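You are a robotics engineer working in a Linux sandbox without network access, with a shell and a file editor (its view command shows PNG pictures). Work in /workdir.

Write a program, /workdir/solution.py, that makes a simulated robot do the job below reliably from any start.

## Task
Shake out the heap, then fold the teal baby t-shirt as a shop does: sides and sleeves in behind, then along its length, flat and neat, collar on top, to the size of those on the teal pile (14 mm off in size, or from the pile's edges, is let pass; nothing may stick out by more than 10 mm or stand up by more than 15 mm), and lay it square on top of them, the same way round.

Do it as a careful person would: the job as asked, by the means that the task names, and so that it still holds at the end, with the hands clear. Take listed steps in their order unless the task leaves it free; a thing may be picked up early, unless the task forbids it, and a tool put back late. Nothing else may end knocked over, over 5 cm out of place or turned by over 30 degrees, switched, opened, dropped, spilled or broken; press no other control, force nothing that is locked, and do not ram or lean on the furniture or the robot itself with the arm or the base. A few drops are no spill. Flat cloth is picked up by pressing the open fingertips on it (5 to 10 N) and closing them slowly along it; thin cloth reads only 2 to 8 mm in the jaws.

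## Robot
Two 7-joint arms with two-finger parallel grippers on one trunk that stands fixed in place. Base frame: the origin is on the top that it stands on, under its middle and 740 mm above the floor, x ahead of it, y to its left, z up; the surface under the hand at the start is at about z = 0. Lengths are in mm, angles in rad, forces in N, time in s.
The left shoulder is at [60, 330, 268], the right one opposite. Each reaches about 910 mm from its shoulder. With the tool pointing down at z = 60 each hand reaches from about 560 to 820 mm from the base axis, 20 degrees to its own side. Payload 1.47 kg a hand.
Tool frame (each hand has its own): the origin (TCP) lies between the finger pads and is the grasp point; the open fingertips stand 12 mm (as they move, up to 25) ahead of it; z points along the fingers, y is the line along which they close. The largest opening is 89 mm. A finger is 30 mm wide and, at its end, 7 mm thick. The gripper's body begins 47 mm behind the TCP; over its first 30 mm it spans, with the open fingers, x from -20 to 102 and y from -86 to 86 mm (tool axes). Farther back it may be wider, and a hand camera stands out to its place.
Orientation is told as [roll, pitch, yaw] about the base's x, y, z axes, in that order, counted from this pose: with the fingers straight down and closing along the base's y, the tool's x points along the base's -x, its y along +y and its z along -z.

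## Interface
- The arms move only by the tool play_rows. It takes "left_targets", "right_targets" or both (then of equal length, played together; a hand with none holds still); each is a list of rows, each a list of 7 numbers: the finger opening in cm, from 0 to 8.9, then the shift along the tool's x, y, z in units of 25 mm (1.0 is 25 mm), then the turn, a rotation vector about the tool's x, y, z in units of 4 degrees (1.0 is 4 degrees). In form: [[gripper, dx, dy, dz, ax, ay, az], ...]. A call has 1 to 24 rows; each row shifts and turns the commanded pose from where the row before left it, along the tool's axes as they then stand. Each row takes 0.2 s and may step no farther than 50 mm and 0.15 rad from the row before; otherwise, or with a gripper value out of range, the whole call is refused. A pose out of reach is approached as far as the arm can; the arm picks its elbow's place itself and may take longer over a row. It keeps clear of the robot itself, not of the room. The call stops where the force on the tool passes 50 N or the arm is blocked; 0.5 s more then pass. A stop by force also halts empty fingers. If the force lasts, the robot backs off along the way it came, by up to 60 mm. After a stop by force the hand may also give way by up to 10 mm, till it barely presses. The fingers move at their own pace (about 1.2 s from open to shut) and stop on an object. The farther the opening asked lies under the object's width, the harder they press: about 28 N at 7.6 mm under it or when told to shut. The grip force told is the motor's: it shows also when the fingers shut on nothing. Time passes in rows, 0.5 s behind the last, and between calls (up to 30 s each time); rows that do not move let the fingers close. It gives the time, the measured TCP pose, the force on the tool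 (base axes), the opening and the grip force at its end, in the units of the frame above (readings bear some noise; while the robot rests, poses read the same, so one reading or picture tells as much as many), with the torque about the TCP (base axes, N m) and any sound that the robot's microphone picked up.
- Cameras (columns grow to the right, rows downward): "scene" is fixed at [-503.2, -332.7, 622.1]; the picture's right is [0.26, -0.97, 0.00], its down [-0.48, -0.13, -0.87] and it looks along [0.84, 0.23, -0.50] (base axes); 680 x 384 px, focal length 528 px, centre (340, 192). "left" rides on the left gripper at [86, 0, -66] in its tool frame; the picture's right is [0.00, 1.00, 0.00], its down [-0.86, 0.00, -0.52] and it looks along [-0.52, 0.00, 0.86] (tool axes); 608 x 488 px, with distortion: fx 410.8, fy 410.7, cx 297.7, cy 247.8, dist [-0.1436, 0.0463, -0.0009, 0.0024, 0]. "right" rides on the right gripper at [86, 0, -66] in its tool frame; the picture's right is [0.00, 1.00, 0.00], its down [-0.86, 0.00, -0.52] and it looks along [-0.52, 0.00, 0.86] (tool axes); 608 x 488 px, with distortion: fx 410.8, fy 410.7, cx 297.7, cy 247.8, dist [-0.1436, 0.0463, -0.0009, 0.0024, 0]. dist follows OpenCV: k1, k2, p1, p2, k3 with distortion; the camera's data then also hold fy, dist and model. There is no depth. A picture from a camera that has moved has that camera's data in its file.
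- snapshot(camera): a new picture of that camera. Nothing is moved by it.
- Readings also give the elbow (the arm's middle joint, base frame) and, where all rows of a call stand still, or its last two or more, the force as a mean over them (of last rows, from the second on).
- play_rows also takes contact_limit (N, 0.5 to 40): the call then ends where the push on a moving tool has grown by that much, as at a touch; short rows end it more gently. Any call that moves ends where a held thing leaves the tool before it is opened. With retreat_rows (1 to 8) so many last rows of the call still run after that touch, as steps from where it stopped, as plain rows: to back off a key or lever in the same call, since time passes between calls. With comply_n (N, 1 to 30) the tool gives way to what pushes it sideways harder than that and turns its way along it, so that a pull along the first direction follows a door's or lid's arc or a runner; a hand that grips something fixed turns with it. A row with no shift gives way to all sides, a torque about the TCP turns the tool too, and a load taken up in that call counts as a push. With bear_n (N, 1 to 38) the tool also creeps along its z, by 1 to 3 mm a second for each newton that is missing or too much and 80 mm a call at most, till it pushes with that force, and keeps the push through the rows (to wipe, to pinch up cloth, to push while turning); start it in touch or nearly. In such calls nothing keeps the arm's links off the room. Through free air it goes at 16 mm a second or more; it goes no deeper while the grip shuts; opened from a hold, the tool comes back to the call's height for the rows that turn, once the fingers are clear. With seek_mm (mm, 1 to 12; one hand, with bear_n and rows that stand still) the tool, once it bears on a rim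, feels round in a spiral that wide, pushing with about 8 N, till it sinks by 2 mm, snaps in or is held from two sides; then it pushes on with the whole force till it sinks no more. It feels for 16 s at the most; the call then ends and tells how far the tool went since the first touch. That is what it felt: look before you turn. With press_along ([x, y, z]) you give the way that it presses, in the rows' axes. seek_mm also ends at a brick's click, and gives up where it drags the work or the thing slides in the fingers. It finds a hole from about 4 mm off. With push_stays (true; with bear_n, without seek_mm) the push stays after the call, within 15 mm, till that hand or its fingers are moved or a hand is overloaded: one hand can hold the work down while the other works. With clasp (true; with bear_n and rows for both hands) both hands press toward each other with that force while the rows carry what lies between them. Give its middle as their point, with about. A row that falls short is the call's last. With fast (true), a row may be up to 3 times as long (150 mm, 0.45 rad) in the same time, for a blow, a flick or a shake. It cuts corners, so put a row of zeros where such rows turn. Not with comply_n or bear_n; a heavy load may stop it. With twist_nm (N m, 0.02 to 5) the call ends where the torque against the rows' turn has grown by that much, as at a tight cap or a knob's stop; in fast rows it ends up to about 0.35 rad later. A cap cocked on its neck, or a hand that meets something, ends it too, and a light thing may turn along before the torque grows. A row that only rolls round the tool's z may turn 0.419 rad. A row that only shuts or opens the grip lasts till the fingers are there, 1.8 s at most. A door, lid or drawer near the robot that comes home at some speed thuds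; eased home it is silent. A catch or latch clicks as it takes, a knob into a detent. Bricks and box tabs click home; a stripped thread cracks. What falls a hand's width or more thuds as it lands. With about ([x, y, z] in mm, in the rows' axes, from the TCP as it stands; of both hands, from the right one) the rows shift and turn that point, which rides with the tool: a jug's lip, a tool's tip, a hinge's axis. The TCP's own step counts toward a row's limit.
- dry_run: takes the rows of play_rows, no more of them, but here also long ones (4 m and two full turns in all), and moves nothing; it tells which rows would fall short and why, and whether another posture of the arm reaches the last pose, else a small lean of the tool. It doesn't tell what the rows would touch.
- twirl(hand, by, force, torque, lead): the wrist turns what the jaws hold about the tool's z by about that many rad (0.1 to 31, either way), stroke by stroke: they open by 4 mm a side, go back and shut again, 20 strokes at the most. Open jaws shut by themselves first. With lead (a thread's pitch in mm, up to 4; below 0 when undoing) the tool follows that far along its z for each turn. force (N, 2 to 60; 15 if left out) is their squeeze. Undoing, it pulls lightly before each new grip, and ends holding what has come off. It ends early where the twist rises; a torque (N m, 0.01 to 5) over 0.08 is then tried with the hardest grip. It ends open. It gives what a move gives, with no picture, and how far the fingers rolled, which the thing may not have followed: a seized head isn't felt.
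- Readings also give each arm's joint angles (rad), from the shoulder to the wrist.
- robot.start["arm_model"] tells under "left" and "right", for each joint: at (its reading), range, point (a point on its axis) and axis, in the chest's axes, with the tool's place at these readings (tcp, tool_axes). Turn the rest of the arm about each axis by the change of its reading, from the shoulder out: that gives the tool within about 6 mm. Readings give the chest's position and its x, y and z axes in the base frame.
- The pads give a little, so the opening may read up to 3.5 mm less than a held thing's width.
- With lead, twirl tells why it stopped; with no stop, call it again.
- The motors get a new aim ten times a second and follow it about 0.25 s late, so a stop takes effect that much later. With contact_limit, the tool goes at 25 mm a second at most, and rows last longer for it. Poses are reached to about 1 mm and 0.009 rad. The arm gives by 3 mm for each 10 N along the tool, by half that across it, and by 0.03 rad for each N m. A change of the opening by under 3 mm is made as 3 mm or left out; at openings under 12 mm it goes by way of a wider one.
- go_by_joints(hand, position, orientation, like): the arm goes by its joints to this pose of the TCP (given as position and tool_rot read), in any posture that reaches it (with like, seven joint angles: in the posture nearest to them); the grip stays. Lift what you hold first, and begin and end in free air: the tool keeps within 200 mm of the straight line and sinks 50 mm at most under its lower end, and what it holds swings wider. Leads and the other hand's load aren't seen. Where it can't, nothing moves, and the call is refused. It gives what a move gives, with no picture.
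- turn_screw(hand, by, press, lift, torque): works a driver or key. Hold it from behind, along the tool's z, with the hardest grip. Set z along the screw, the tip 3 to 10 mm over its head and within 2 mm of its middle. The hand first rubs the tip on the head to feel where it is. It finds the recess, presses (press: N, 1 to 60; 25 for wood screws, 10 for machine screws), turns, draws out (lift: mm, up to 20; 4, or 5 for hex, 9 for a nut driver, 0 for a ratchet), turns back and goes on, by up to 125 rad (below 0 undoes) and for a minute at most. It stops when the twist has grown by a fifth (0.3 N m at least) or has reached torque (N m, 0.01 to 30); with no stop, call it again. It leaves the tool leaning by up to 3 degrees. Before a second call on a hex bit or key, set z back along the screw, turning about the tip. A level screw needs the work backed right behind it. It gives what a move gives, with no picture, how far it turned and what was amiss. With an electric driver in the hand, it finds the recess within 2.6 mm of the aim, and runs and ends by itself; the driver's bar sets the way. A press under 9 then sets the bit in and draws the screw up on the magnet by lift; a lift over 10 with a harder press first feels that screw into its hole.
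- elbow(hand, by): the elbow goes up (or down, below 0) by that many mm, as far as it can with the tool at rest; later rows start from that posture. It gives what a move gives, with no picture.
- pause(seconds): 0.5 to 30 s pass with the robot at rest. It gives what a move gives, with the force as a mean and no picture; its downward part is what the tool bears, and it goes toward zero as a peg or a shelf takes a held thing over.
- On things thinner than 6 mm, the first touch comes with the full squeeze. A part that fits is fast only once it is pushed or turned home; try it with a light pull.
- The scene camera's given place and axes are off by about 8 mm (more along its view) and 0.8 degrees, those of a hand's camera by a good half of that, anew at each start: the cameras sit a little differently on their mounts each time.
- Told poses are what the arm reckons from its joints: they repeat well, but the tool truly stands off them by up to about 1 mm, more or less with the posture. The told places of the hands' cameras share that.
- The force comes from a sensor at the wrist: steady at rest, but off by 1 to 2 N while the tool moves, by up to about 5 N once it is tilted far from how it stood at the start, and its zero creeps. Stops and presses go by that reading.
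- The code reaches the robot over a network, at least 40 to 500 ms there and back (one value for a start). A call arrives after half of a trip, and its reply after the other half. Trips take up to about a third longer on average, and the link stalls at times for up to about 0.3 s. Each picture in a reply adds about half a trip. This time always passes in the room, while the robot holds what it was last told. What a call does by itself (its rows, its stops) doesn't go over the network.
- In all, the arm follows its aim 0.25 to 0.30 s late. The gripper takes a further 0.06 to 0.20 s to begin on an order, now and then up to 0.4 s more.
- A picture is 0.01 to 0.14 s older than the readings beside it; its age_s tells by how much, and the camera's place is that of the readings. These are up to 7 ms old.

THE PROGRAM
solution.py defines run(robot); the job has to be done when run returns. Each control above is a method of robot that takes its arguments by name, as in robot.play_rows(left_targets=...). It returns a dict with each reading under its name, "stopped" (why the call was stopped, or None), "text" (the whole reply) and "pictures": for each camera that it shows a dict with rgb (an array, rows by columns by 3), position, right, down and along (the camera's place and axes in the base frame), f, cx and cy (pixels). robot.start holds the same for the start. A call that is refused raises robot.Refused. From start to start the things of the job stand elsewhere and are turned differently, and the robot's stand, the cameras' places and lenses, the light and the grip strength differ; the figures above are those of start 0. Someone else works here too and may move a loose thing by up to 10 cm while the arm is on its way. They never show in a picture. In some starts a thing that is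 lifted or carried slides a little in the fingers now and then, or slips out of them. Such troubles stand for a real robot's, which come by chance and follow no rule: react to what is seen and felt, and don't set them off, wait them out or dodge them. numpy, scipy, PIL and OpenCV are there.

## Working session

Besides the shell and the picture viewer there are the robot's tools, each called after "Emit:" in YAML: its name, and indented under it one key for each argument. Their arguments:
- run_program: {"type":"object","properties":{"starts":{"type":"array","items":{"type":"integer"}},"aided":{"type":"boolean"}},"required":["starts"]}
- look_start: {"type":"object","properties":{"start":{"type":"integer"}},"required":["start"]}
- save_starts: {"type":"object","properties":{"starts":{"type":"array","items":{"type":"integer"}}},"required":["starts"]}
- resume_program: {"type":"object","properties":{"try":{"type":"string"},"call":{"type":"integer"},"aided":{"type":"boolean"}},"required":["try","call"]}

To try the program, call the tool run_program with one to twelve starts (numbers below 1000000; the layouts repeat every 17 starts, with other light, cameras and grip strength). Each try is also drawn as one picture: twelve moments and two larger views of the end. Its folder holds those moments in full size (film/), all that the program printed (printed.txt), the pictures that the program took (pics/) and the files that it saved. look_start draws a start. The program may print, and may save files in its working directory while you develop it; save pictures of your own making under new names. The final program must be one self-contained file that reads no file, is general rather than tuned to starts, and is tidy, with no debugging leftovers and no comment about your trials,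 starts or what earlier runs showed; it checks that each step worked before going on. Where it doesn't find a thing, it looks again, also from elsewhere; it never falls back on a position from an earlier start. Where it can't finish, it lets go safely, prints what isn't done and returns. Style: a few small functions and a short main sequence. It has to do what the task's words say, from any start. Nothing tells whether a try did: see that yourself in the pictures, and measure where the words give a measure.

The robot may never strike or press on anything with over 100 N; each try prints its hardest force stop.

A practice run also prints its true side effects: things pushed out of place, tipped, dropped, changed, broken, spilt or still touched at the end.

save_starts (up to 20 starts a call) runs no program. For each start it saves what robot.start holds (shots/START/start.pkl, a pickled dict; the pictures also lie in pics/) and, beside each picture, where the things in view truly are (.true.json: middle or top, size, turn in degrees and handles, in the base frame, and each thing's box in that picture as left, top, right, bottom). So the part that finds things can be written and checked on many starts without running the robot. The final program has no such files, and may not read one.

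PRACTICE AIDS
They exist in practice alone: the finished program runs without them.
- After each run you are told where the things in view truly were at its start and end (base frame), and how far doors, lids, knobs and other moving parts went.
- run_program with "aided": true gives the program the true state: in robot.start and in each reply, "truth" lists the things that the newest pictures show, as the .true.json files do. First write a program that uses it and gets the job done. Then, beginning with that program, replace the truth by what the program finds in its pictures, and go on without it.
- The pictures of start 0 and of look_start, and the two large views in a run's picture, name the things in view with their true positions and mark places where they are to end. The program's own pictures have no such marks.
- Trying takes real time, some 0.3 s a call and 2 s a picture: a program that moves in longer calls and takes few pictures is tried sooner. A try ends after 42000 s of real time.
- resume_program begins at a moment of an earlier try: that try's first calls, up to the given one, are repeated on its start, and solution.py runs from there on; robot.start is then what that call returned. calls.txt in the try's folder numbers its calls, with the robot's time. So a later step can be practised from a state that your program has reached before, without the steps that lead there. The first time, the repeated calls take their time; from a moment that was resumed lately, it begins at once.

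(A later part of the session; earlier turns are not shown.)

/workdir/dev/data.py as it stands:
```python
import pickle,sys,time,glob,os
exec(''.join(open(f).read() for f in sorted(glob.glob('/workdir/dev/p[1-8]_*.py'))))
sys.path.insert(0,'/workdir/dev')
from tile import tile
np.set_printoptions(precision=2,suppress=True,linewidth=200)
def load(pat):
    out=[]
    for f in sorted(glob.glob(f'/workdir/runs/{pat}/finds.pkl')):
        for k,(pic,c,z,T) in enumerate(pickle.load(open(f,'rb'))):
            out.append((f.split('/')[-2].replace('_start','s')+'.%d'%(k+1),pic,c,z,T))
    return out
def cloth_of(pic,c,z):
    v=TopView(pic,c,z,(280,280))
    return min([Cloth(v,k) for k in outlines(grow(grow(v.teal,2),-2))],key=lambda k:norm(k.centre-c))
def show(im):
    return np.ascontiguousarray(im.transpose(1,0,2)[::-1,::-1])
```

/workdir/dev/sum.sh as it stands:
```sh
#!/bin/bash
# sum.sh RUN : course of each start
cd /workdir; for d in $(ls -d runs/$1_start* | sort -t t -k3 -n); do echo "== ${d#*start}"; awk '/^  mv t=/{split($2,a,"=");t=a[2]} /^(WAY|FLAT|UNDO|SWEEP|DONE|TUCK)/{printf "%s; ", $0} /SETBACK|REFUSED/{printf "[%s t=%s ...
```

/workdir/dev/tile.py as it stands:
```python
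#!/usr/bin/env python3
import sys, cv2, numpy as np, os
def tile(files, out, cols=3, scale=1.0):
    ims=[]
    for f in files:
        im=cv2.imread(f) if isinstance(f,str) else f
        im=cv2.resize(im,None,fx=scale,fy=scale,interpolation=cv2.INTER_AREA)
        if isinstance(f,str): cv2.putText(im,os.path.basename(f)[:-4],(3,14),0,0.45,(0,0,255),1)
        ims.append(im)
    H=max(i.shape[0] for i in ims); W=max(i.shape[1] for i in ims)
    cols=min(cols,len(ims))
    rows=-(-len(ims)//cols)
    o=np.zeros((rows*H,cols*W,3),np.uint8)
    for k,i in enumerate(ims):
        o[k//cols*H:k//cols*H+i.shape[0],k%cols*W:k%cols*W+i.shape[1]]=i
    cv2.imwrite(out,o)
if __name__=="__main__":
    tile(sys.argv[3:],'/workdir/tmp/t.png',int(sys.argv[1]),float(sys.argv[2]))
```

Emit:
run_program:
  starts: [461,478,495,512,459,460,462,463,465,467,470,474]
  aided: true

```text
start 461: the program ran to its end; ended at 1520 s after 665 calls; force stops 0; side effects: cloth basket was pushed out of place; picture: runs/063_start461/film.png
truly, at the start (base frame, mm): teal baby t-shirt middle [83.0, 144.0, 32.0], its own corners (two of the hem, then the upper outer ends) [[36.0, 108.0, 2.0], [69.0, 121.0, 2.0], [165.0, 93.0, 5.0], [47.0, 217.0, 6.0]], the middle of its top edge [167.0, 189.0, 8.0], 23% lying open; box leaflet middle [487.0, 430.0, 133.0], turned -90.0 degrees; small wicker basket middle [413.0, -100.0, 35.0], turned -90.0 degrees; purple washcloth middle [419.0, -109.0, 28.0], its own corners [[429.0, -101.0, 11.0], [513.0, -73.0, 19.0], [518.0, -52.0, 27.0], [309.0, -48.0, 27.0]], 25% lying open
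truly, at the end (base frame, mm): teal baby t-shirt middle [304.0, 37.0, 10.0], its own corners (two of the hem, then the upper outer ends) [[418.0, -136.0, 2.0], [202.0, -74.0, 10.0], [201.0, 169.0, 16.0], [220.0, -2.0, 12.0]], the middle of its top edge [318.0, 167.0, 18.0], 57% lying open; purple washcloth middle [256.0, -488.0, 28.0], its own corners [[266.0, -479.0, 11.0], [350.0, -450.0, 19.0], [355.0, -429.0, 27.0], [148.0, -429.0, 21.0]], 26% lying open; small wicker basket middle [250.0, -480.0, 35.0], turned -89.0 degrees; filler leaflet middle [487.0, -420.0, 133.0], turned -90.0 degrees
Spreading goes on after a setback: there is no cloth in the jaws.
Spreading goes on after a setback: there is no cloth in the jaws.
This attempt is given up: the shirt does not lie flat on the pile.
real 10290

start 478: the program ran to its end; ended at 1504 s after 548 calls; force stops 0; side effects: cloth basket was pushed out of place; picture: runs/063_start478/film.png
truly, at the start (base frame, mm): teal baby t-shirt middle [83.0, 144.0, 32.0], its own corners (two of the hem, then the upper outer ends) [[36.0, 108.0, 2.0], [69.0, 121.0, 2.0], [165.0, 93.0, 5.0], [47.0, 217.0, 6.0]], the middle of its top edge [167.0, 189.0, 8.0], 23% lying open; box leaflet middle [487.0, 430.0, 133.0], turned -90.0 degrees; small wicker basket middle [413.0, -100.0, 35.0], turned -90.0 degrees; purple washcloth middle [419.0, -109.0, 28.0], its own corners [[429.0, -101.0, 11.0], [513.0, -73.0, 19.0], [518.0, -52.0, 27.0], [309.0, -48.0, 27.0]], 25% lying open
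truly, at the end (base frame, mm): teal baby t-shirt middle [323.0, 33.0, 6.0], its own corners (two of the hem, then the upper outer ends) [[133.0, 114.0, 11.0], [175.0, -121.0, 8.0], [400.0, -85.0, 1.0], [350.0, 187.0, 1.0]], the middle of its top edge [473.0, 64.0, 2.0], 88% lying open; purple washcloth middle [254.0, -488.0, 28.0], its own corners [[264.0, -479.0, 11.0], [348.0, -448.0, 20.0], [352.0, -426.0, 30.0], [145.0, -430.0, 21.0]], 26% lying open; small wicker basket middle [247.0, -479.0, 35.0], turned -90.0 degrees; filler leaflet middle [487.0, -420.0, 133.0], turned -90.0 degrees
This attempt is given up: there is no cloth in the jaws.
This attempt is given up: the shirt would not spread out flat.
real 6298

start 495: the program ran to its end; ended at 1609 s after 672 calls; force stops 0; side effects: cloth basket was pushed out of place; picture: runs/063_start495/film.png
truly, at the start (base frame, mm): teal baby t-shirt middle [83.0, 144.0, 32.0], its own corners (two of the hem, then the upper outer ends) [[36.0, 108.0, 2.0], [69.0, 121.0, 2.0], [165.0, 93.0, 5.0], [47.0, 217.0, 6.0]], the middle of its top edge [167.0, 189.0, 8.0], 23% lying open; box leaflet middle [487.0, 430.0, 133.0], turned -90.0 degrees; small wicker basket middle [413.0, -100.0, 35.0], turned -90.0 degrees; purple washcloth middle [419.0, -109.0, 28.0], its own corners [[429.0, -101.0, 11.0], [513.0, -73.0, 19.0], [518.0, -52.0, 27.0], [309.0, -48.0, 27.0]], 25% lying open
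truly, at the end (base frame, mm): teal baby t-shirt middle [49.0, -164.0, 50.0], its own corners (two of the hem, then the upper outer ends) [[142.0, -130.0, 47.0], [151.0, -216.0, 46.0], [35.0, -181.0, 45.0], [37.0, -117.0, 49.0]], the middle of its top edge [122.0, -158.0, 47.0], 32% lying open; folded baby t-shirt middle [51.0, -175.0, 30.0], turned -79.0 degrees; folded baby t-shirt middle [60.0, -163.0, 10.0], turned -81.0 degrees; box leaflet middle [489.0, 432.0, 133.0], turned -89.0 degrees
This attempt is given up: the shirt does not lie flat on the pile.
real 8395

start 512: the program ran to its end; ended at 1528 s after 662 calls; force stops 0; side effects: cloth basket was pushed out of place; picture: runs/063_start512/film.png
truly, at the start (base frame, mm): teal baby t-shirt middle [83.0, 144.0, 32.0], its own corners (two of the hem, then the upper outer ends) [[36.0, 108.0, 2.0], [69.0, 121.0, 2.0], [165.0, 93.0, 5.0], [47.0, 217.0, 6.0]], the middle of its top edge [167.0, 189.0, 8.0], 23% lying open; box leaflet middle [487.0, 430.0, 133.0], turned -90.0 degrees; small wicker basket middle [413.0, -100.0, 35.0], turned -90.0 degrees; purple washcloth middle [419.0, -109.0, 28.0], its own corners [[429.0, -101.0, 11.0], [513.0, -73.0, 19.0], [518.0, -52.0, 27.0], [309.0, -48.0, 27.0]], 25% lying open
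truly, at the end (base frame, mm): teal baby t-shirt middle [335.0, 26.0, 10.0], its own corners (two of the hem, then the upper outer ends) [[358.0, 211.0, 4.0], [302.0, 177.0, 8.0], [243.0, -102.0, 5.0], [236.0, 12.0, 1.0]], the middle of its top edge [392.0, -117.0, 2.0], 44% lying open; purple washcloth middle [255.0, -489.0, 28.0], its own corners [[266.0, -480.0, 11.0], [348.0, -448.0, 20.0], [354.0, -427.0, 27.0], [147.0, -431.0, 20.0]], 26% lying open; small wicker basket middle [249.0, -481.0, 35.0], turned -90.0 degrees; filler leaflet middle [499.0, -434.0, 133.0], turned -91.0 degrees
This attempt is given up: there is no room to fold a side in.
Spreading goes on after a setback: there is no cloth in the jaws.
This attempt is given up: the shirt does not lie square on the pile.
real 7634

start 459: the program ran to its end; ended at 887 s after 386 calls; force stops 0; side effects: none; picture: runs/063_start459/film.png
truly, at the start (base frame, mm): teal baby t-shirt middle [133.0, -106.0, 32.0], its own corners (two of the hem, then the upper outer ends) [[86.0, -142.0, 2.0], [119.0, -129.0, 2.0], [216.0, -157.0, 5.0], [98.0, -33.0, 6.0]], the middle of its top edge [217.0, -61.0, 8.0], 23% lying open; box leaflet middle [537.0, 180.0, 133.0], turned -90.0 degrees; filler leaflet middle [537.0, -670.0, 133.0], turned -90.0 degrees; folded baby t-shirt middle [245.0, -573.0, 30.0], turned -99.0 degrees; purple washcloth middle [469.0, -359.0, 28.0], its own corners [[479.0, -351.0, 11.0], [563.0, -323.0, 19.0], [568.0, -302.0, 27.0], [359.0, -298.0, 27.0]], 25% lying open; small wicker basket middle [463.0, -350.0, 35.0], turned -90.0 degrees; folded baby t-shirt middle [253.0, -578.0, 10.0], turned -101.0 degrees
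truly, at the end (base frame, mm): teal baby t-shirt middle [240.0, -570.0, 52.0], its own corners (two of the hem, then the upper outer ends) [[327.0, -551.0, 55.0], [316.0, -622.0, 53.0], [247.0, -603.0, 48.0], [237.0, -540.0, 52.0]], the middle of its top edge [315.0, -585.0, 49.0], 27% lying open; folded baby t-shirt middle [245.0, -574.0, 30.0], turned -99.0 degrees; folded baby t-shirt middle [253.0, -578.0, 10.0], turned -101.0 degrees; purple washcloth middle [469.0, -359.0, 28.0], its own corners [[479.0, -351.0, 11.0], [563.0, -323.0, 19.0], [568.0, -302.0, 27.0], [359.0, -298.0, 27.0]], 25% lying open; small wicker basket middle [463.0, -350.0, 35.0], turned -90.0 degrees; filler leaflet middle [537.0, -670.0, 133.0], turned -90.0 degrees
This attempt is given up: there is no cloth in the jaws.
Done: folding the shirt and laying it square on the pile.
real 3428

start 460: the program ran to its end; ended at 556 s after 271 calls; force stops 0; side effects: none; picture: runs/063_start460/film.png
truly, at the start (base frame, mm): teal baby t-shirt middle [133.0, -106.0, 32.0], its own corners (two of the hem, then the upper outer ends) [[86.0, -141.0, 2.0], [119.0, -129.0, 2.0], [216.0, -157.0, 5.0], [98.0, -33.0, 6.0]], the middle of its top edge [217.0, -61.0, 8.0], 23% lying open; box leaflet middle [537.0, 180.0, 133.0], turned -90.0 degrees; purple washcloth middle [469.0, -359.0, 28.0], its own corners [[479.0, -351.0, 11.0], [563.0, -323.0, 19.0], [568.0, -302.0, 27.0], [359.0, -298.0, 27.0]], 25% lying open; small wicker basket middle [463.0, -350.0, 35.0], turned -90.0 degrees; folded baby t-shirt middle [184.0, -528.0, 30.0], turned -63.0 degrees; folded baby t-shirt middle [189.0, -517.0, 10.0], turned -66.0 degrees; filler leaflet middle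 [537.0, -670.0, 133.0], turned -90.0 degrees
truly, at the end (base frame, mm): teal baby t-shirt middle [175.0, -527.0, 51.0], its own corners (two of the hem, then the upper outer ends) [[243.0, -448.0, 53.0], [271.0, -537.0, 50.0], [191.0, -577.0, 49.0], [130.0, -483.0, 50.0]], the middle of its top edge [246.0, -504.0, 50.0], 30% lying open; folded baby t-shirt middle [184.0, -528.0, 30.0], turned -63.0 degrees; folded baby t-shirt middle [189.0, -517.0, 10.0], turned -66.0 degrees; purple washcloth middle [469.0, -359.0, 28.0], its own corners [[479.0, -351.0, 11.0], [563.0, -323.0, 19.0], [568.0, -302.0, 27.0], [359.0, -298.0, 27.0]], 25% lying open; small wicker basket middle [463.0, -350.0, 35.0], turned -90.0 degrees; filler leaflet middle [537.0, -670.0, 133.0], turned -90.0 degrees
Done: folding the shirt and laying it square on the pile.
real 2013

start 462: the program ran to its end; ended at 1304 s after 532 calls; force stops 0; side effects: none; picture: runs/063_start462/film.png
truly, at the start (base frame, mm): teal baby t-shirt middle [133.0, -106.0, 32.0], its own corners (two of the hem, then the upper outer ends) [[86.0, -142.0, 2.0], [119.0, -129.0, 2.0], [216.0, -157.0, 5.0], [98.0, -33.0, 6.0]], the middle of its top edge [217.0, -61.0, 8.0], 23% lying open; box leaflet middle [537.0, 180.0, 133.0], turned -90.0 degrees; purple washcloth middle [469.0, -359.0, 28.0], its own corners [[479.0, -351.0, 11.0], [563.0, -323.0, 19.0], [568.0, -302.0, 27.0], [359.0, -298.0, 27.0]], 25% lying open; small wicker basket middle [463.0, -350.0, 35.0], turned -90.0 degrees; filler leaflet middle [537.0, -670.0, 133.0], turned -90.0 degrees; folded baby t-shirt middle [178.0, -530.0, 30.0], turned -107.0 degrees; folded baby t-shirt middle [186.0, -537.0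, 10.0], turned -109.0 degrees
truly, at the end (base frame, mm): teal baby t-shirt middle [269.0, -3.0, 5.0], its own corners (two of the hem, then the upper outer ends) [[96.0, -128.0, 2.0], [101.0, 119.0, 2.0], [350.0, 119.0, 1.0], [329.0, -154.0, 1.0]], the middle of its top edge [425.0, -3.0, 2.0], 93% lying open; folded baby t-shirt middle [177.0, -530.0, 30.0], turned -108.0 degrees; folded baby t-shirt middle [187.0, -534.0, 10.0], turned -109.0 degrees; purple washcloth middle [469.0, -359.0, 28.0], its own corners [[479.0, -351.0, 11.0], [563.0, -323.0, 19.0], [568.0, -302.0, 27.0], [359.0, -298.0, 27.0]], 25% lying open; small wicker basket middle [463.0, -350.0, 35.0], turned -90.0 degrees; filler leaflet middle [537.0, -670.0, 133.0], turned -90.0 degrees
This attempt is given up: the shirt does not lie square on the pile.
real 4572

start 463: the program ran to its end; ended at 1310 s after 572 calls; force stops 0; side effects: none; picture: runs/063_start463/film.png
truly, at the start (base frame, mm): teal baby t-shirt middle [133.0, -106.0, 32.0], its own corners (two of the hem, then the upper outer ends) [[86.0, -142.0, 2.0], [119.0, -129.0, 2.0], [216.0, -157.0, 5.0], [98.0, -33.0, 6.0]], the middle of its top edge [217.0, -61.0, 8.0], 23% lying open; box leaflet middle [537.0, 180.0, 133.0], turned -90.0 degrees; purple washcloth middle [469.0, -359.0, 28.0], its own corners [[479.0, -351.0, 11.0], [563.0, -323.0, 19.0], [568.0, -302.0, 27.0], [359.0, -298.0, 27.0]], 25% lying open; small wicker basket middle [463.0, -350.0, 35.0], turned -90.0 degrees; filler leaflet middle [537.0, -670.0, 133.0], turned -90.0 degrees; folded baby t-shirt middle [218.0, -594.0, 30.0], turned -111.0 degrees; folded baby t-shirt middle [226.0, -598.0, 10.0], turned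 -113.0 degrees
truly, at the end (base frame, mm): teal baby t-shirt middle [206.0, -589.0, 51.0], its own corners (two of the hem, then the upper outer ends) [[296.0, -581.0, 51.0], [258.0, -663.0, 49.0], [230.0, -567.0, 50.0], [206.0, -636.0, 57.0]], the middle of its top edge [282.0, -610.0, 48.0], 28% lying open; folded baby t-shirt middle [218.0, -594.0, 30.0], turned -110.0 degrees; folded baby t-shirt middle [226.0, -599.0, 10.0], turned -113.0 degrees; purple washcloth middle [469.0, -359.0, 28.0], its own corners [[479.0, -351.0, 11.0], [563.0, -323.0, 19.0], [568.0, -302.0, 27.0], [359.0, -298.0, 27.0]], 25% lying open; small wicker basket middle [463.0, -350.0, 35.0], turned -90.0 degrees; filler leaflet middle [537.0, -670.0, 133.0], turned -90.0 degrees
This attempt is given up: the shirt does not lie square on the pile.
Done: folding the shirt and laying it square on the pile.
real 4981

start 465: the program ran to its end; ended at 563 s after 246 calls; force stops 0; side effects: none; picture: runs/063_start465/film.png
truly, at the start (base frame, mm): teal baby t-shirt middle [133.0, -106.0, 32.0], its own corners (two of the hem, then the upper outer ends) [[86.0, -141.0, 2.0], [119.0, -129.0, 2.0], [216.0, -157.0, 5.0], [98.0, -33.0, 6.0]], the middle of its top edge [217.0, -61.0, 8.0], 23% lying open; filler leaflet middle [537.0, -670.0, 133.0], turned -90.0 degrees; purple washcloth middle [469.0, -359.0, 28.0], its own corners [[479.0, -351.0, 11.0], [563.0, -323.0, 19.0], [568.0, -302.0, 27.0], [359.0, -298.0, 27.0]], 25% lying open; small wicker basket middle [463.0, -350.0, 35.0], turned -90.0 degrees; folded baby t-shirt middle [202.0, -480.0, 30.0], turned -96.0 degrees; folded baby t-shirt middle [210.0, -483.0, 10.0], turned -99.0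 degrees; box leaflet middle [537.0, 180.0, 133.0], turned -90.0 degrees
truly, at the end (base frame, mm): teal baby t-shirt middle [195.0, -479.0, 52.0], its own corners (two of the hem, then the upper outer ends) [[278.0, -454.0, 50.0], [268.0, -529.0, 55.0], [215.0, -493.0, 46.0], [199.0, -456.0, 48.0]], the middle of its top edge [278.0, -486.0, 54.0], 28% lying open; folded baby t-shirt middle [202.0, -480.0, 30.0], turned -96.0 degrees; folded baby t-shirt middle [210.0, -483.0, 10.0], turned -99.0 degrees; purple washcloth middle [469.0, -359.0, 28.0], its own corners [[479.0, -351.0, 11.0], [563.0, -323.0, 19.0], [568.0, -302.0, 27.0], [359.0, -298.0, 27.0]], 25% lying open; small wicker basket middle [463.0, -350.0, 35.0], turned -90.0 degrees; filler leaflet middle [537.0, -670.0, 133.0], turned -90.0 degrees
Done: folding the shirt and laying it square on the pile.
real 2068

start 467: the program ran to its end; ended at 569 s after 219 calls; force stops 0; side effects: none; picture: runs/063_start467/film.png
truly, at the start (base frame, mm): teal baby t-shirt middle [133.0, -106.0, 32.0], its own corners (two of the hem, then the upper outer ends) [[86.0, -141.0, 2.0], [119.0, -129.0, 2.0], [216.0, -157.0, 5.0], [98.0, -33.0, 6.0]], the middle of its top edge [217.0, -61.0, 8.0], 23% lying open; filler leaflet middle [537.0, -670.0, 133.0], turned -90.0 degrees; purple washcloth middle [469.0, -359.0, 28.0], its own corners [[479.0, -351.0, 11.0], [563.0, -323.0, 19.0], [568.0, -302.0, 27.0], [359.0, -298.0, 27.0]], 25% lying open; small wicker basket middle [463.0, -350.0, 35.0], turned -90.0 degrees; folded baby t-shirt middle [191.0, -510.0, 30.0], turned -64.0 degrees; folded baby t-shirt middle [197.0, -498.0, 10.0], turned -67.0 degrees; box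 leaflet middle [537.0, 180.0, 133.0], turned -90.0 degrees
truly, at the end (base frame, mm): teal baby t-shirt middle [179.0, -513.0, 52.0], its own corners (two of the hem, then the upper outer ends) [[236.0, -443.0, 50.0], [266.0, -507.0, 56.0], [178.0, -473.0, 55.0], [174.0, -533.0, 49.0]], the middle of its top edge [248.0, -481.0, 57.0], 28% lying open; folded baby t-shirt middle [191.0, -510.0, 30.0], turned -64.0 degrees; folded baby t-shirt middle [197.0, -498.0, 10.0], turned -67.0 degrees; purple washcloth middle [469.0, -359.0, 28.0], its own corners [[479.0, -351.0, 11.0], [563.0, -323.0, 19.0], [568.0, -302.0, 27.0], [359.0, -298.0, 27.0]], 25% lying open; small wicker basket middle [463.0, -350.0, 35.0], turned -90.0 degrees; filler leaflet middle [537.0, -670.0, 133.0], turned -90.0 degrees
Done: folding the shirt and laying it square on the pile.
real 2139

start 470: the program ran to its end; ended at 574 s after 273 calls; force stops 0; side effects: none; picture: runs/063_start470/film.png
truly, at the start (base frame, mm): teal baby t-shirt middle [133.0, -106.0, 32.0], its own corners (two of the hem, then the upper outer ends) [[86.0, -142.0, 2.0], [119.0, -129.0, 2.0], [216.0, -157.0, 5.0], [98.0, -33.0, 6.0]], the middle of its top edge [217.0, -61.0, 8.0], 23% lying open; purple washcloth middle [469.0, -359.0, 28.0], its own corners [[479.0, -351.0, 11.0], [563.0, -323.0, 19.0], [568.0, -302.0, 27.0], [359.0, -298.0, 27.0]], 25% lying open; small wicker basket middle [463.0, -350.0, 35.0], turned -90.0 degrees; folded baby t-shirt middle [227.0, -591.0, 30.0], turned -102.0 degrees; box leaflet middle [537.0, 180.0, 133.0], turned -90.0 degrees; folded baby t-shirt middle [235.0, -597.0, 10.0], turned -105.0 degrees; filler leaflet middle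 [537.0, -670.0, 133.0], turned -90.0 degrees
truly, at the end (base frame, mm): teal baby t-shirt middle [223.0, -593.0, 51.0], its own corners (two of the hem, then the upper outer ends) [[312.0, -580.0, 50.0], [289.0, -646.0, 49.0], [258.0, -580.0, 48.0], [227.0, -623.0, 55.0]], the middle of its top edge [302.0, -608.0, 48.0], 29% lying open; folded baby t-shirt middle [227.0, -591.0, 30.0], turned -102.0 degrees; folded baby t-shirt middle [235.0, -597.0, 10.0], turned -105.0 degrees; purple washcloth middle [469.0, -359.0, 28.0], its own corners [[479.0, -351.0, 11.0], [563.0, -323.0, 19.0], [568.0, -302.0, 27.0], [359.0, -298.0, 27.0]], 25% lying open; small wicker basket middle [463.0, -350.0, 35.0], turned -90.0 degrees; filler leaflet middle [537.0, -670.0, 133.0], turned -90.0 degrees
Done: folding the shirt and laying it square on the pile.
real 1998

start 474: the program ran to its end; ended at 1499 s after 619 calls; force stops 0; side effects: none; picture: runs/063_start474/film.png
truly, at the start (base frame, mm): teal baby t-shirt middle [133.0, -106.0, 32.0], its own corners (two of the hem, then the upper outer ends) [[86.0, -141.0, 2.0], [119.0, -129.0, 2.0], [216.0, -157.0, 5.0], [98.0, -33.0, 6.0]], the middle of its top edge [217.0, -61.0, 8.0], 23% lying open; filler leaflet middle [537.0, -670.0, 133.0], turned -90.0 degrees; purple washcloth middle [469.0, -359.0, 28.0], its own corners [[479.0, -351.0, 11.0], [563.0, -323.0, 19.0], [568.0, -302.0, 27.0], [359.0, -298.0, 27.0]], 25% lying open; small wicker basket middle [463.0, -350.0, 35.0], turned -90.0 degrees; folded baby t-shirt middle [201.0, -534.0, 30.0], turned -89.0 degrees; folded baby t-shirt middle [209.0, -531.0, 10.0], turned -92.0 degrees; box leaflet middle [537.0,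 180.0, 133.0], turned -90.0 degrees
truly, at the end (base frame, mm): teal baby t-shirt middle [194.0, -536.0, 52.0], its own corners (two of the hem, then the upper outer ends) [[276.0, -501.0, 51.0], [270.0, -575.0, 53.0], [202.0, -550.0, 45.0], [211.0, -564.0, 59.0]], the middle of its top edge [272.0, -530.0, 51.0], 27% lying open; folded baby t-shirt middle [201.0, -534.0, 30.0], turned -89.0 degrees; folded baby t-shirt middle [209.0, -531.0, 10.0], turned -92.0 degrees; purple washcloth middle [469.0, -359.0, 28.0], its own corners [[479.0, -351.0, 11.0], [563.0, -323.0, 19.0], [568.0, -302.0, 27.0], [359.0, -298.0, 27.0]], 25% lying open; small wicker basket middle [463.0, -350.0, 35.0], turned -90.0 degrees
This attempt is given up: the shirt does not lie square on the pile.
Spreading goes on after a setback: there is no cloth in the jaws.
Done: folding the shirt and laying it square on the pile.
real 5441
```

```bash
cd /workdir; dev/sum.sh 063 | cut -c1-420
```

```text
== 459
WAY one tip; WAY two tips; WAY collar; WAY hem; FLAT; [ROUND SETBACK Setback('there is no cloth in the jaws')  t=295.5]
UNDO; WAY one tip; WAY two tips; WAY across; WAY collar; WAY hem; FLAT; 
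   strip [346. 149.] hem at [47. -0.] [ staged [-8. -9.] bee 136.0 collar 0.8 39.0 39.0 32.0 33.0 
   ON PILE [-1. -7.] -2 0.82 beyond [-3.  1. -3. -1.] hem 0 DONE; 
== 460
WAY one tip; WAY two tips; WAY collar; WAY hem; FLAT; 
   strip [348. 153.] hem at [45. -3.] [ staged [-6. -5.] bee 141.0 collar 0.76 35.0 31.0 31.0 28.0 
   ON PILE [ 1. -4.] -4 0.75 beyond [ 4.  7. -3.  6.] hem 8 TUCK [69. 82.]; 28.0 28.0 28.0 
   ON PILE [ 1. -3.] -4 0.73 beyond [ 4.  6. -2.  6.] hem 8 DONE; 
== 461
WAY one tip; WAY two tips; WAY collar; [  SETBACK there is no cloth in the jaws t=239.4]
WAY collar; [  SETBACK there is no cloth in the jaws t=269.8]
WAY hem; FLAT; 
   strip [345. 159.] hem at [45. -2.] [ staged [-13.  -0.] bee 126.0 collar 0.63 SWEEP; staged [-5.  1.] bee 133.0 collar 0.7 34.0 34.0 33.0 33.0 
   ON PILE [-11. -13.] -7 0.83 beyond [-2. -5.  5. 18.] hem 5 TUCK [ 36. -82.]; 33.0 32.0 30.0 
   ON PILE [ -9. -12.] -7 0.83 beyond [-2. -5.  4. 18.] hem 4 TUCK [ 37. -82.]; 30.0 31.0 32.0 35.0 34.0 33.0 34.0 
   ON PILE [-4. -8.] -3 0.7 beyond [-1. -6.  3. 15.] hem 0 TUCK [ 46. -82.]; 34.0 33.0 34.0 35.0 35.0 37.0 37.0 
   ON PILE [-4. -4.] -1 0.51 beyond [-0. -5.  2. 12.] hem 0 TUCK [ 56. -82.]; 37.0 37.0 37.0 37.0 38.0 38.0 38.0 
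   ON PILE [-3. -0.] 3 0.44 beyond [ 0. -5.  1. 12.] hem 1 [ROUND SETBACK Setback('the shirt does not lie flat on the pile')  t=1331.3]
UNDO; WAY one tip; WAY two tips; 
== 462
WAY one tip; WAY two tips; WAY collar; WAY hem; FLAT; 
   strip [347. 154.] hem at [47.  2.] [ staged [-1. -9.] bee 141.0 collar 0.62 SWEEP; staged [-1. -9.] bee 140.0 collar 0.66 SWEEP; staged [-3. -8.] bee 140.0 collar 0.8 35.0 34.0 29.0 
   ON PILE [-3. -2.] 2 0.75 beyond [-7. 13.  4. -5.] hem 1 TUCK [54. 82.]; 30.0 28.0 
   ON PILE [-2.  1.] 1 0.72 beyond [-6. 12.  3. -7.] hem 0 TUCK [38. 82.]; 30.0 27.0 
   ON PILE [-2.  5.] 1 0.73 beyond [-6. 14.  1. -8.] hem 0 TUCK [40. 82.]; 28.0 
   ON PILE [-1.  5.] -1 0.76 beyond [-6. 13. -0. -8.] hem 1 TUCK [ 7. 82.]; 28.0 
   ON PILE [-1.  8.] -1 0.77 beyond [-6. 15.  0. -8.] hem 1 [ROUND SETBACK Setback('the shirt does not lie square on the pile')  t=786.9]
UNDO; WAY one tip; WAY two tips; WAY across; WAY collar; WAY one tip; WAY two tips; WAY collar; WAY one tip; WAY two tips; WAY hem; FLAT; 
== 463
WAY one tip; WAY two tips; WAY collar; FLAT; 
   strip [345. 155.] hem at [50. -1.] [ staged [-12.  -6.] bee 131.0 collar 0.56 SWEEP; staged [-8. -5.] bee 135.0 collar 0.7 32.0 32.0 30.0 
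   ON PILE [ -3. -13.] 1 0.81 beyond [-2. -2.  4.  9.] hem 1 TUCK [ 48. -82.]; 29.0 28.0 
   ON PILE [ -2. -13.] 2 0.8 beyond [-1. -3.  3.  6.] hem 1 [ROUND SETBACK Setback('the shirt does not lie square on the pile')  t=508.6]
UNDO; WAY one tip; WAY two tips; WAY hem; WAY one tip; WAY two tips; WAY across; WAY across; WAY across; WAY collar; FLAT; 
   strip [342. 151.] hem at [47. -1.] [ staged [-14. -10.] bee 124.0 collar 0.61 SWEEP; staged [-13. -10.] bee 125.0 collar 0.65 SWEEP; staged [-9. -8.] bee 128.0 collar 0.72 32.0 30.0 30.0 28.0 
   ON PILE [-8. -6.] 1 0.93 beyond [-6.  7.  6. -1.] hem -2 DONE; 
== 465
WAY one tip; WAY two tips; WAY collar; WAY hem; FLAT; 
   strip [345. 153.] hem at [47. -1.] [ staged [-10.  -8.] bee 133.0 collar 0.68 SWEEP; staged [-5. -7.] bee 137.0 collar 0.69 39.0 33.0 33.0 33.0 31.0 
   ON PILE [ 1. -6.] 0 0.87 beyond [-0.  1. -2.  4.] hem 2 DONE; 
== 467
WAY one tip; WAY two tips; WAY collar; WAY hem; FLAT; 
   strip [348. 147.] hem at [49. -8.] [ staged [-9. -8.] bee 133.0 collar 0.65 SWEEP; staged [-8. -7.] bee 133.0 collar 0.78 34.0 35.0 34.0 
   ON PILE [-8. -4.] 3 0.82 beyond [-6.  6.  7. -3.] hem 4 DONE; 
== 470
WAY one tip; WAY two tips; WAY collar; FLAT; 
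   strip [343. 150.] hem at [50. -3.] [ staged [-13.  -7.] bee 129.0 collar 0.6 SWEEP; staged [-9. -6.] bee 131.0 collar 0.8 33.0 29.0 
   ON PILE [-1. -4.] -1 0.81 beyond [-5.  1. -3. 12.] hem -4 TUCK [ 43. -81.]; 28.0 
   ON PILE [ 0. -5.] 0 0.85 beyond [-2. -1. -3.  7.] hem -3 TUCK [ 48. -81.]; 27.0 
   ON PILE [ 1. -5.] 1 0.86 beyond [-1. -2. -4.  7.] hem -3 TUCK [ 47. -81.]; 27.0 
   ON PILE [ 2. -6.] 1 0.85 beyond [ 1. -2. -5.  8.] hem -2 TUCK [ 49. -81.]; 27.0 
   ON PILE [ 2. -6.] 1 0.84 beyond [ 1. -2. -5.  8.] hem -3 DONE; 
== 474
WAY one tip; WAY two tips; WAY collar; FLAT; 
   strip [343. 154.] hem at [48.  4.] [ staged [-5. -6.] bee 135.0 collar 0.75 32.0 32.0 30.0 
   ON PILE [ -2. -10.] -1 0.81 beyond [-5.  4. -1. 17.] hem 0 TUCK [ 45. -81.]; 28.0 
   ON PILE [-1. -9.] 0 0.82 beyond [-2.  3. -1. 14.] hem 1 TUCK [ 48. -81.]; 27.0 
   ON PILE [ -0. -10.] 0 0.81 beyond [-0.  3. -2. 13.] hem 1 TUCK [ 49. -81.]; 27.0 
   ON PILE [  1. -10.] 1 0.8 beyond [ 1.  2. -2. 13.] hem 1 TUCK [ 50. -81.]; 27.0 
   ON PILE [  1. -11.] 1 0.8 beyond [ 2.  2. -2. 14.] hem 1 [ROUND SETBACK Setback('the shirt does not lie square on the pile')  t=603.7]
UNDO; WAY one tip; WAY two tips; WAY across; WAY across; WAY across; WAY collar; [  SETBACK there is no cloth in the jaws t=922.8]
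WAY collar; WAY hem; WAY one tip; WAY two tips; WAY collar; WAY two tips; WAY collar; WAY hem; FLAT; 
   strip [350. 148.] hem at [47.  2.] [ staged [-7. -3.] bee 131.0 collar 0.78 34.0 31.0 
   ON PILE [-3. -6.] -1 0.92 beyond [-2.  0. -0. -0.] hem -1 DONE; 
== 478
WAY one tip; WAY two tips; WAY collar; WAY hem; FLAT; [ROUND SETBACK Setback('there is no cloth in the jaws')  t=411.1]
UNDO; WAY one tip; WAY two tips; WAY across; WAY across; WAY across; WAY one tip; WAY two tips; WAY hem; WAY one tip; WAY two tips; WAY across; WAY across; WAY across; WAY hem; WAY one tip; WAY two tips; [ROUND SETBACK Setback('the shirt would not spread out flat')  t=1159.7]
UNDO; WAY one tip; WAY two tips; WAY across; WAY across; WAY collar; WAY hem; 
== 495
WAY one tip; WAY two tips; WAY collar; WAY hem; FLAT; 
   strip [346. 164.] hem at [39. -8.] [ staged [-5.  6.] bee 143.0 collar 0.79 42.0 42.0 39.0 38.0 37.0 37.0 37.0 
   ON PILE [ -6. -10.] -4 0.66 beyond [10.  1. -2. 10.] hem 21 37.0 36.0 36.0 36.0 36.0 36.0 36.0 
   ON PILE [ -3. -11.] -6 0.5 beyond [12.  3. -4. 11.] hem 17 36.0 35.0 35.0 35.0 34.0 34.0 34.0 
   ON PILE [ -1. -12.] -6 0.46 beyond [14.  5. -4. 11.] hem 16 35.0 34.0 34.0 34.0 33.0 33.0 33.0 
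   ON PILE [  1. -10.] -5 0.46 beyond [15.  8. -4. 10.] hem 14 33.0 33.0 33.0 34.0 32.0 32.0 32.0 
   ON PILE [ 2. -5.] -6 0.46 beyond [14. 13. -5.  4.] hem 14 [ROUND SETBACK Setback('the shirt does not lie flat on the pile')  t=1602.6]

== 512
WAY one tip; WAY two tips; WAY across; WAY collar; FLAT; [ROUND SETBACK Setback('there is no room to fold a side in')  t=329.0]
UNDO; WAY one tip; WAY two tips; WAY across; WAY across; WAY across; WAY one tip; WAY two tips; WAY collar; [  SETBACK there is no cloth in the jaws t=704.4]
WAY hem; FLAT; 
   strip [344. 148.] hem at [ 39. -11.] staged [-10.  -3.] bee 138.0 collar 0.79 35.0 34.0 33.0 31.0 
   ON PILE [-5. -9.] -3 0.68 beyond [16. -6. -0. 14.] hem 21 30.0 30.0 
   ON PILE [  5. -12.] -10 0.73 beyond [19. -3. -5. 14.] hem 15 30.0 30.0 
   ON PILE [ 10. -14.] -13 0.7 beyond [20. -2. -7. 15.] hem 9 TUCK [89. 30.]; 30.0 30.0 30.0 
   ON PILE [  4. -17.] -12 0.58 beyond [13. -5. -2. 16.] hem 9 TUCK [ 62. -82.]; 31.0 31.0 
   ON PILE [  8. -13.] -5 0.58 beyond [14. -4. -2. 17.] hem 9 [ROUND SETBACK Setback('the shirt does not lie square on the pile')  t=1285.0]
UNDO; WAY one tip; WAY two tips; WAY one tip; WAY two tips; 
```

```bash
cd /workdir; cat dev/pair.py dev/crop.py; for s in 459 462 463 474 460 465 467 470; do echo == $s; awk '/^FLAT/,/^(strip|ROUND)/' runs/063_start$s/log.txt | grep -E "assign|SETB|^FLAT|^edges|^strip" | head -6 | cut -c1-200; grep -B3 -m1 "^FLAT" runs/063_start$s/log.txt | grep ^sleeves; done
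```

```text
# pair.py RUN [starts]: staged packet (in own frame) next to first on-pile picture, both 2 px/mm, with the pile rectangle
exec(open('/workdir/dev/data.py').read())
run=sys.argv[1]
starts=sys.argv[2:] or sorted((d.split('start')[1] for d in glob.glob(f'/workdir/runs/{run}_start*')),key=int)
ims=[]
def shot(pic,f,z,label):
    im=TopView(pic,f.origin,z,(200,200)); rgb=im.rgb[...,::-1].copy()
    m=np.c_[-f.side/1.5,-f.along/1.5,f.place([120,120])-im.origin]
    rgb=cv2.warpAffine(rgb,m,(360,360),flags=cv2.WARP_INVERSE_MAP|cv2.INTER_LINEAR)
    cv2.rectangle(rgb,(180-122,180-133),(180+122,180+133),(255,0,255),1)
    cv2.putText(rgb,label,(3,14),0,0.5,(0,0,255),1); ims.append(rgb)
for s in starts:
    d=f'/workdir/runs/{run}_start{s}'
    if not os.path.exists(d+'/finds.pkl'): continue
    F=pickle.load(open(d+'/finds.pkl','rb'))
    k=-1; st=None; got=False
    for l in open(d+'/log.txt'):
        if l.startswith('find'):
            c=np.array(l.split('[')[1].split(']')[0].split(),float)
            k=next(i for i in range(k+1,len(F)) if norm(F[i][1]-c)<1)
        if l.startswith('staged'): st=k
        if l.startswith('JUDGE') and st is not None:
            pic,c,z,T=F[st]; cl=cloth_of(pic,c,z); f,size=box(cl,print_direction(cl)); shot(pic,f,16,f's{s} staged {size.round()}')
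            w=l.split('pile ')[1]; pc=eval(w.split(']')[0]+']'); a=float(w.split(']')[1])
            shot(F[k][0],Frame(pc[:2],direction(a)),58,f's{s} pile'); st=None
tile(ims,'/workdir/tmp/t.png',int(os.environ.get('COLS',4)),1)
import sys,glob,os,re,cv2,numpy as np
sys.path.insert(0,'/workdir/dev'); from tile import tile
# crop.py RUN tag[,tag] half scale : pictures of the find just before a log line beginning with tag
run,tags,half,scale=sys.argv[1],sys.argv[2].split(','),int(sys.argv[3]),float(sys.argv[4])
starts=sys.argv[5:] or sorted((d.split('start')[1] for d in glob.glob(f'/workdir/runs/{run}_start*')),key=int)
ims=[]
for s in starts:
    d=f'/workdir/runs/{run}_start{s}'
    L=open(d+'/log.txt').read().split('\n'); last=None; got={}
    for l in L:
        if l.startswith('find'): last=int(l.split()[1])
        for t in tags:
            if l.startswith(t): got[t]=last
    if not got: continue
    for t in tags:
        f=glob.glob(d+'/o%02d_*.png'%got[t]) if t in got else []
        im=cv2.imread(f[0])[260-half:260+half,260-half:260+half] if f else np.zeros((2*half,2*half,3),np.uint8)
        im=cv2.resize(im,None,fx=scale,fy=scale,interpolation=cv2.INTER_AREA if scale<1 else cv2.INTER_CUBIC)
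        cv2.putText(im,f's{s} {t}',(3,12),0,0.42,(0,0,255),1); ims.append(im)
tile(ims,'/workdir/tmp/t.png',int(os.environ.get('COLS',6)),1)
== 459
FLAT
  assign least 10 {'left': [330.0, -168.0, 0.0, 180.0], 'right': [156.0, -119.0, 0.0, 180.0]}
edges [[-72, 126], [-73, 127], [-74, 127], [-77, 126], [-80, 127], [-77, 172], [-80, 181], [-83, 156]]
  assign least 16 {'right': [330.0, 170.0, 0.0, 180.0], 'left': [154.0, 123.0, 0.0, 180.0]}
strip [346. 161.] [88.  9.] [[-75, 74], [-76, 77], [-76, 78], [-79, 79], [-81, 81], [-80, 80], [-82, 78], [-85, 79]]
FLAT
sleeves [184. 182.] 5 9 hem [91.  2.] 0 
== 462
FLAT
  assign least 8 {'left': [324.0, -169.0, 0.0, 179.0], 'right': [135.0, -122.0, 0.0, 179.0]}
edges [[-85, 128], [-85, 128], [-84, 126], [-85, 126], [-85, 126], [-85, 155], [-86, 154], [-86, 136]]
  assign least 5 {'right': [331.0, 142.0, 0.0, 179.0], 'left': [137.0, 123.0, 0.0, 179.0]}
strip [346. 154.] [89. -1.] [[-78, 74], [-77, 76], [-76, 76], [-77, 77], [-77, 76], [-75, 76], [-75, 75], [-73, 75]]
FLAT
sleeves [177. 159.] 5 9 hem [90.  2.] -1 
== 463
FLAT
  assign least 10 {'left': [337.0, -193.0, 0.0, 180.0], 'right': [146.0, -120.0, 0.0, 180.0]}
edges [[-76, 128], [-78, 128], [-81, 127], [-80, 126], [-79, 126], [-76, 178], [-78, 205], [-77, 153]]
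  assign least 7 {'right': [339.0, 192.0, 0.0, 179.0], 'left': [151.0, 125.0, 0.0, 179.0]}
strip [343. 155.] [86.  5.] [[-71, 73], [-74, 77], [-78, 78], [-78, 78], [-78, 78], [-76, 76], [-77, 77], [-78, 78]]
FLAT
sleeves [206. 207.] 5 6 hem [86.  4.] -1 
== 474
FLAT
  assign least 11 {'left': [327.0, -194.0, 0.0, 180.0], 'right': [140.0, -122.0, 0.0, 180.0]}
edges [[-71, 126], [-74, 127], [-77, 127], [-78, 127], [-76, 127], [-74, 178], [-73, 207], [-71, 153]]
  assign least 10 {'right': [334.0, 193.0, 0.0, 179.0], 'left': [142.0, 121.0, 0.0, 179.0]}
strip [342. 154.] [79.  8.] [[-70, 78], [-73, 79], [-76, 78], [-77, 77], [-77, 77], [-77, 76], [-77, 77], [-76, 78]]
FLAT
sleeves [207. 206.] 4 5 hem [80.  0.] 0 
== 460
FLAT
  assign least 10 {'left': [320.0, -168.0, 0.0, 180.0], 'right': [139.0, -118.0, 0.0, 180.0]}
edges [[-69, 127], [-70, 127], [-71, 127], [-72, 126], [-71, 126], [-71, 151], [-72, 153], [-71, 141]]
  assign least 12 {'right': [331.0, 146.0, 0.0, 181.0], 'left': [134.0, 118.0, 0.0, 181.0]}
strip [344. 154.] [93.  5.] [[-77, 74], [-76, 77], [-76, 77], [-78, 77], [-76, 77], [-75, 73], [-74, 69], [-73, 69]]
sleeves [185. 155.] 5 9 hem [94.  1.] 0 
== 465
FLAT
  assign least 13 {'left': [333.0, -154.0, 0.0, 180.0], 'right': [151.0, -119.0, 0.0, 180.0]}
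edges [[-74, 123], [-76, 126], [-77, 127], [-78, 127], [-77, 128], [-76, 178], [-76, 192], [-79, 149]]
  assign least 12 {'right': [333.0, 181.0, 0.0, 179.0], 'left': [154.0, 119.0, 0.0, 179.0]}
strip [342. 153.] [90.  2.] [[-75, 73], [-76, 75], [-77, 77], [-77, 77], [-77, 76], [-76, 75], [-76, 77], [-76, 78]]
sleeves [169. 191.] 5 9 hem [91.  3.] 0 
== 467
FLAT
  assign least 9 {'left': [327.0, -165.0, 0.0, 180.0], 'right': [152.0, -122.0, 0.0, 180.0]}
edges [[-77, 125], [-78, 127], [-80, 126], [-80, 127], [-81, 128], [-80, 174], [-81, 199], [-82, 157]]
  assign least 7 {'right': [341.0, 190.0, 0.0, 181.0], 'left': [148.0, 120.0, 0.0, 181.0]}
strip [346. 148.] [86.  2.] [[-73, 71], [-73, 74], [-75, 74], [-75, 75], [-74, 74], [-74, 73], [-74, 73], [-75, 73]]
sleeves [181. 203.] 6 9 hem [88.  1.] 0 
== 470
FLAT
  assign least 13 {'left': [330.0, -193.0, 0.0, 180.0], 'right': [142.0, -129.0, 1.0, 180.0]}
edges [[-74, 127], [-75, 127], [-74, 126], [-73, 126], [-74, 127], [-73, 179], [-73, 208], [-72, 152]]
  assign least 11 {'right': [334.0, 185.0, 0.0, 180.0], 'left': [143.0, 110.0, 0.0, 180.0]}
strip [341. 151.] [83. -7.] [[-75, 70], [-76, 74], [-76, 74], [-75, 75], [-76, 76], [-75, 77], [-77, 77], [-76, 78]]
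sleeves [201. 208.] 5 6 hem [82. -6.] 0 
```

```bash
cd /workdir; awk '/^strip/{n++} n>=1 && n<=2{print} /ROUND SETBACK/{exit}' runs/063_start459/log.txt | grep -v "swing\|truth" | tail -9 | cut -c1-230; cat dev/data.py | head -20; COLS=6 python3 dev/pair.py 063
```

```text
  mv t=275.9 real=1049 l cmd[205, 4, 417, 180, -20, 0, 89] got[201, 4, 429] yaw-180 w88.7 F[1, 0, 1] r cmd[260, -460, 328, 180, 0, 0, 89] got[259, -460, 341] yaw180 w88.7 F[0, 0, 0] 
find 10 [235.   4.] 53658 whole  hem None misfit 52.6
strip [347. 160.] [63.  9.] [[-76, 74], [-75, 77], [-76, 78], [-80, 79], [-81, 80], [-80, 80], [-82, 78], [-85, 79]]
  assign least -1 {'left': [383.0, 65.0, 0.0, 269.0], 'right': [379.0, -63.0, 0.0, 89.0]}
  mv t=286.7 real=1058 l cmd[383, 65, 106, 269, 0, 0, 36] got[382, 65, 130] yaw-91 w35.7 F[0, 0, 0] r cmd[379, -63, 106, 89, 0, 0, 36] got[379, -63, 131] yaw88 w36.5 F[0, 0, 0] 
  mv t=290.6 real=1081 l cmd[365, 65, 0, 269, 0, 0, 0] got[368, 64, 29] yaw-91 w5.2 F[2, 0, 8] r cmd[361, -63, 0, 89, 0, 0, 0] got[363, -62, 28] yaw88 w0.0 F[0, -1, 6] 
  mv t=293.1 real=1114 r cmd[361, -63, -1, 89, 0, 0, 0] got[364, -61, 28] yaw89 w0.0 F[1, 0, 7] 
  mv t=295.5 real=1147 r cmd[361, -63, -2, 89, 0, 0, 0] got[364, -61, 28] yaw88 w0.0 F[1, -1, 9] 
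ROUND SETBACK Setback('there is no cloth in the jaws') 
import pickle,sys,time,glob,os
exec(''.join(open(f).read() for f in sorted(glob.glob('/workdir/dev/p[1-8]_*.py'))))
sys.path.insert(0,'/workdir/dev')
from tile import tile
np.set_printoptions(precision=2,suppress=True,linewidth=200)
def load(pat):
    out=[]
    for f in sorted(glob.glob(f'/workdir/runs/{pat}/finds.pkl')):
        for k,(pic,c,z,T) in enumerate(pickle.load(open(f,'rb'))):
            out.append((f.split('/')[-2].replace('_start','s')+'.%d'%(k+1),pic,c,z,T))
    return out
def cloth_of(pic,c,z):
    v=TopView(pic,c,z,(280,280))
    return min([Cloth(v,k) for k in outlines(grow(grow(v.teal,2),-2))],key=lambda k:norm(k.centre-c))
def show(im):
    return np.ascontiguousarray(im.transpose(1,0,2)[::-1,::-1])
```

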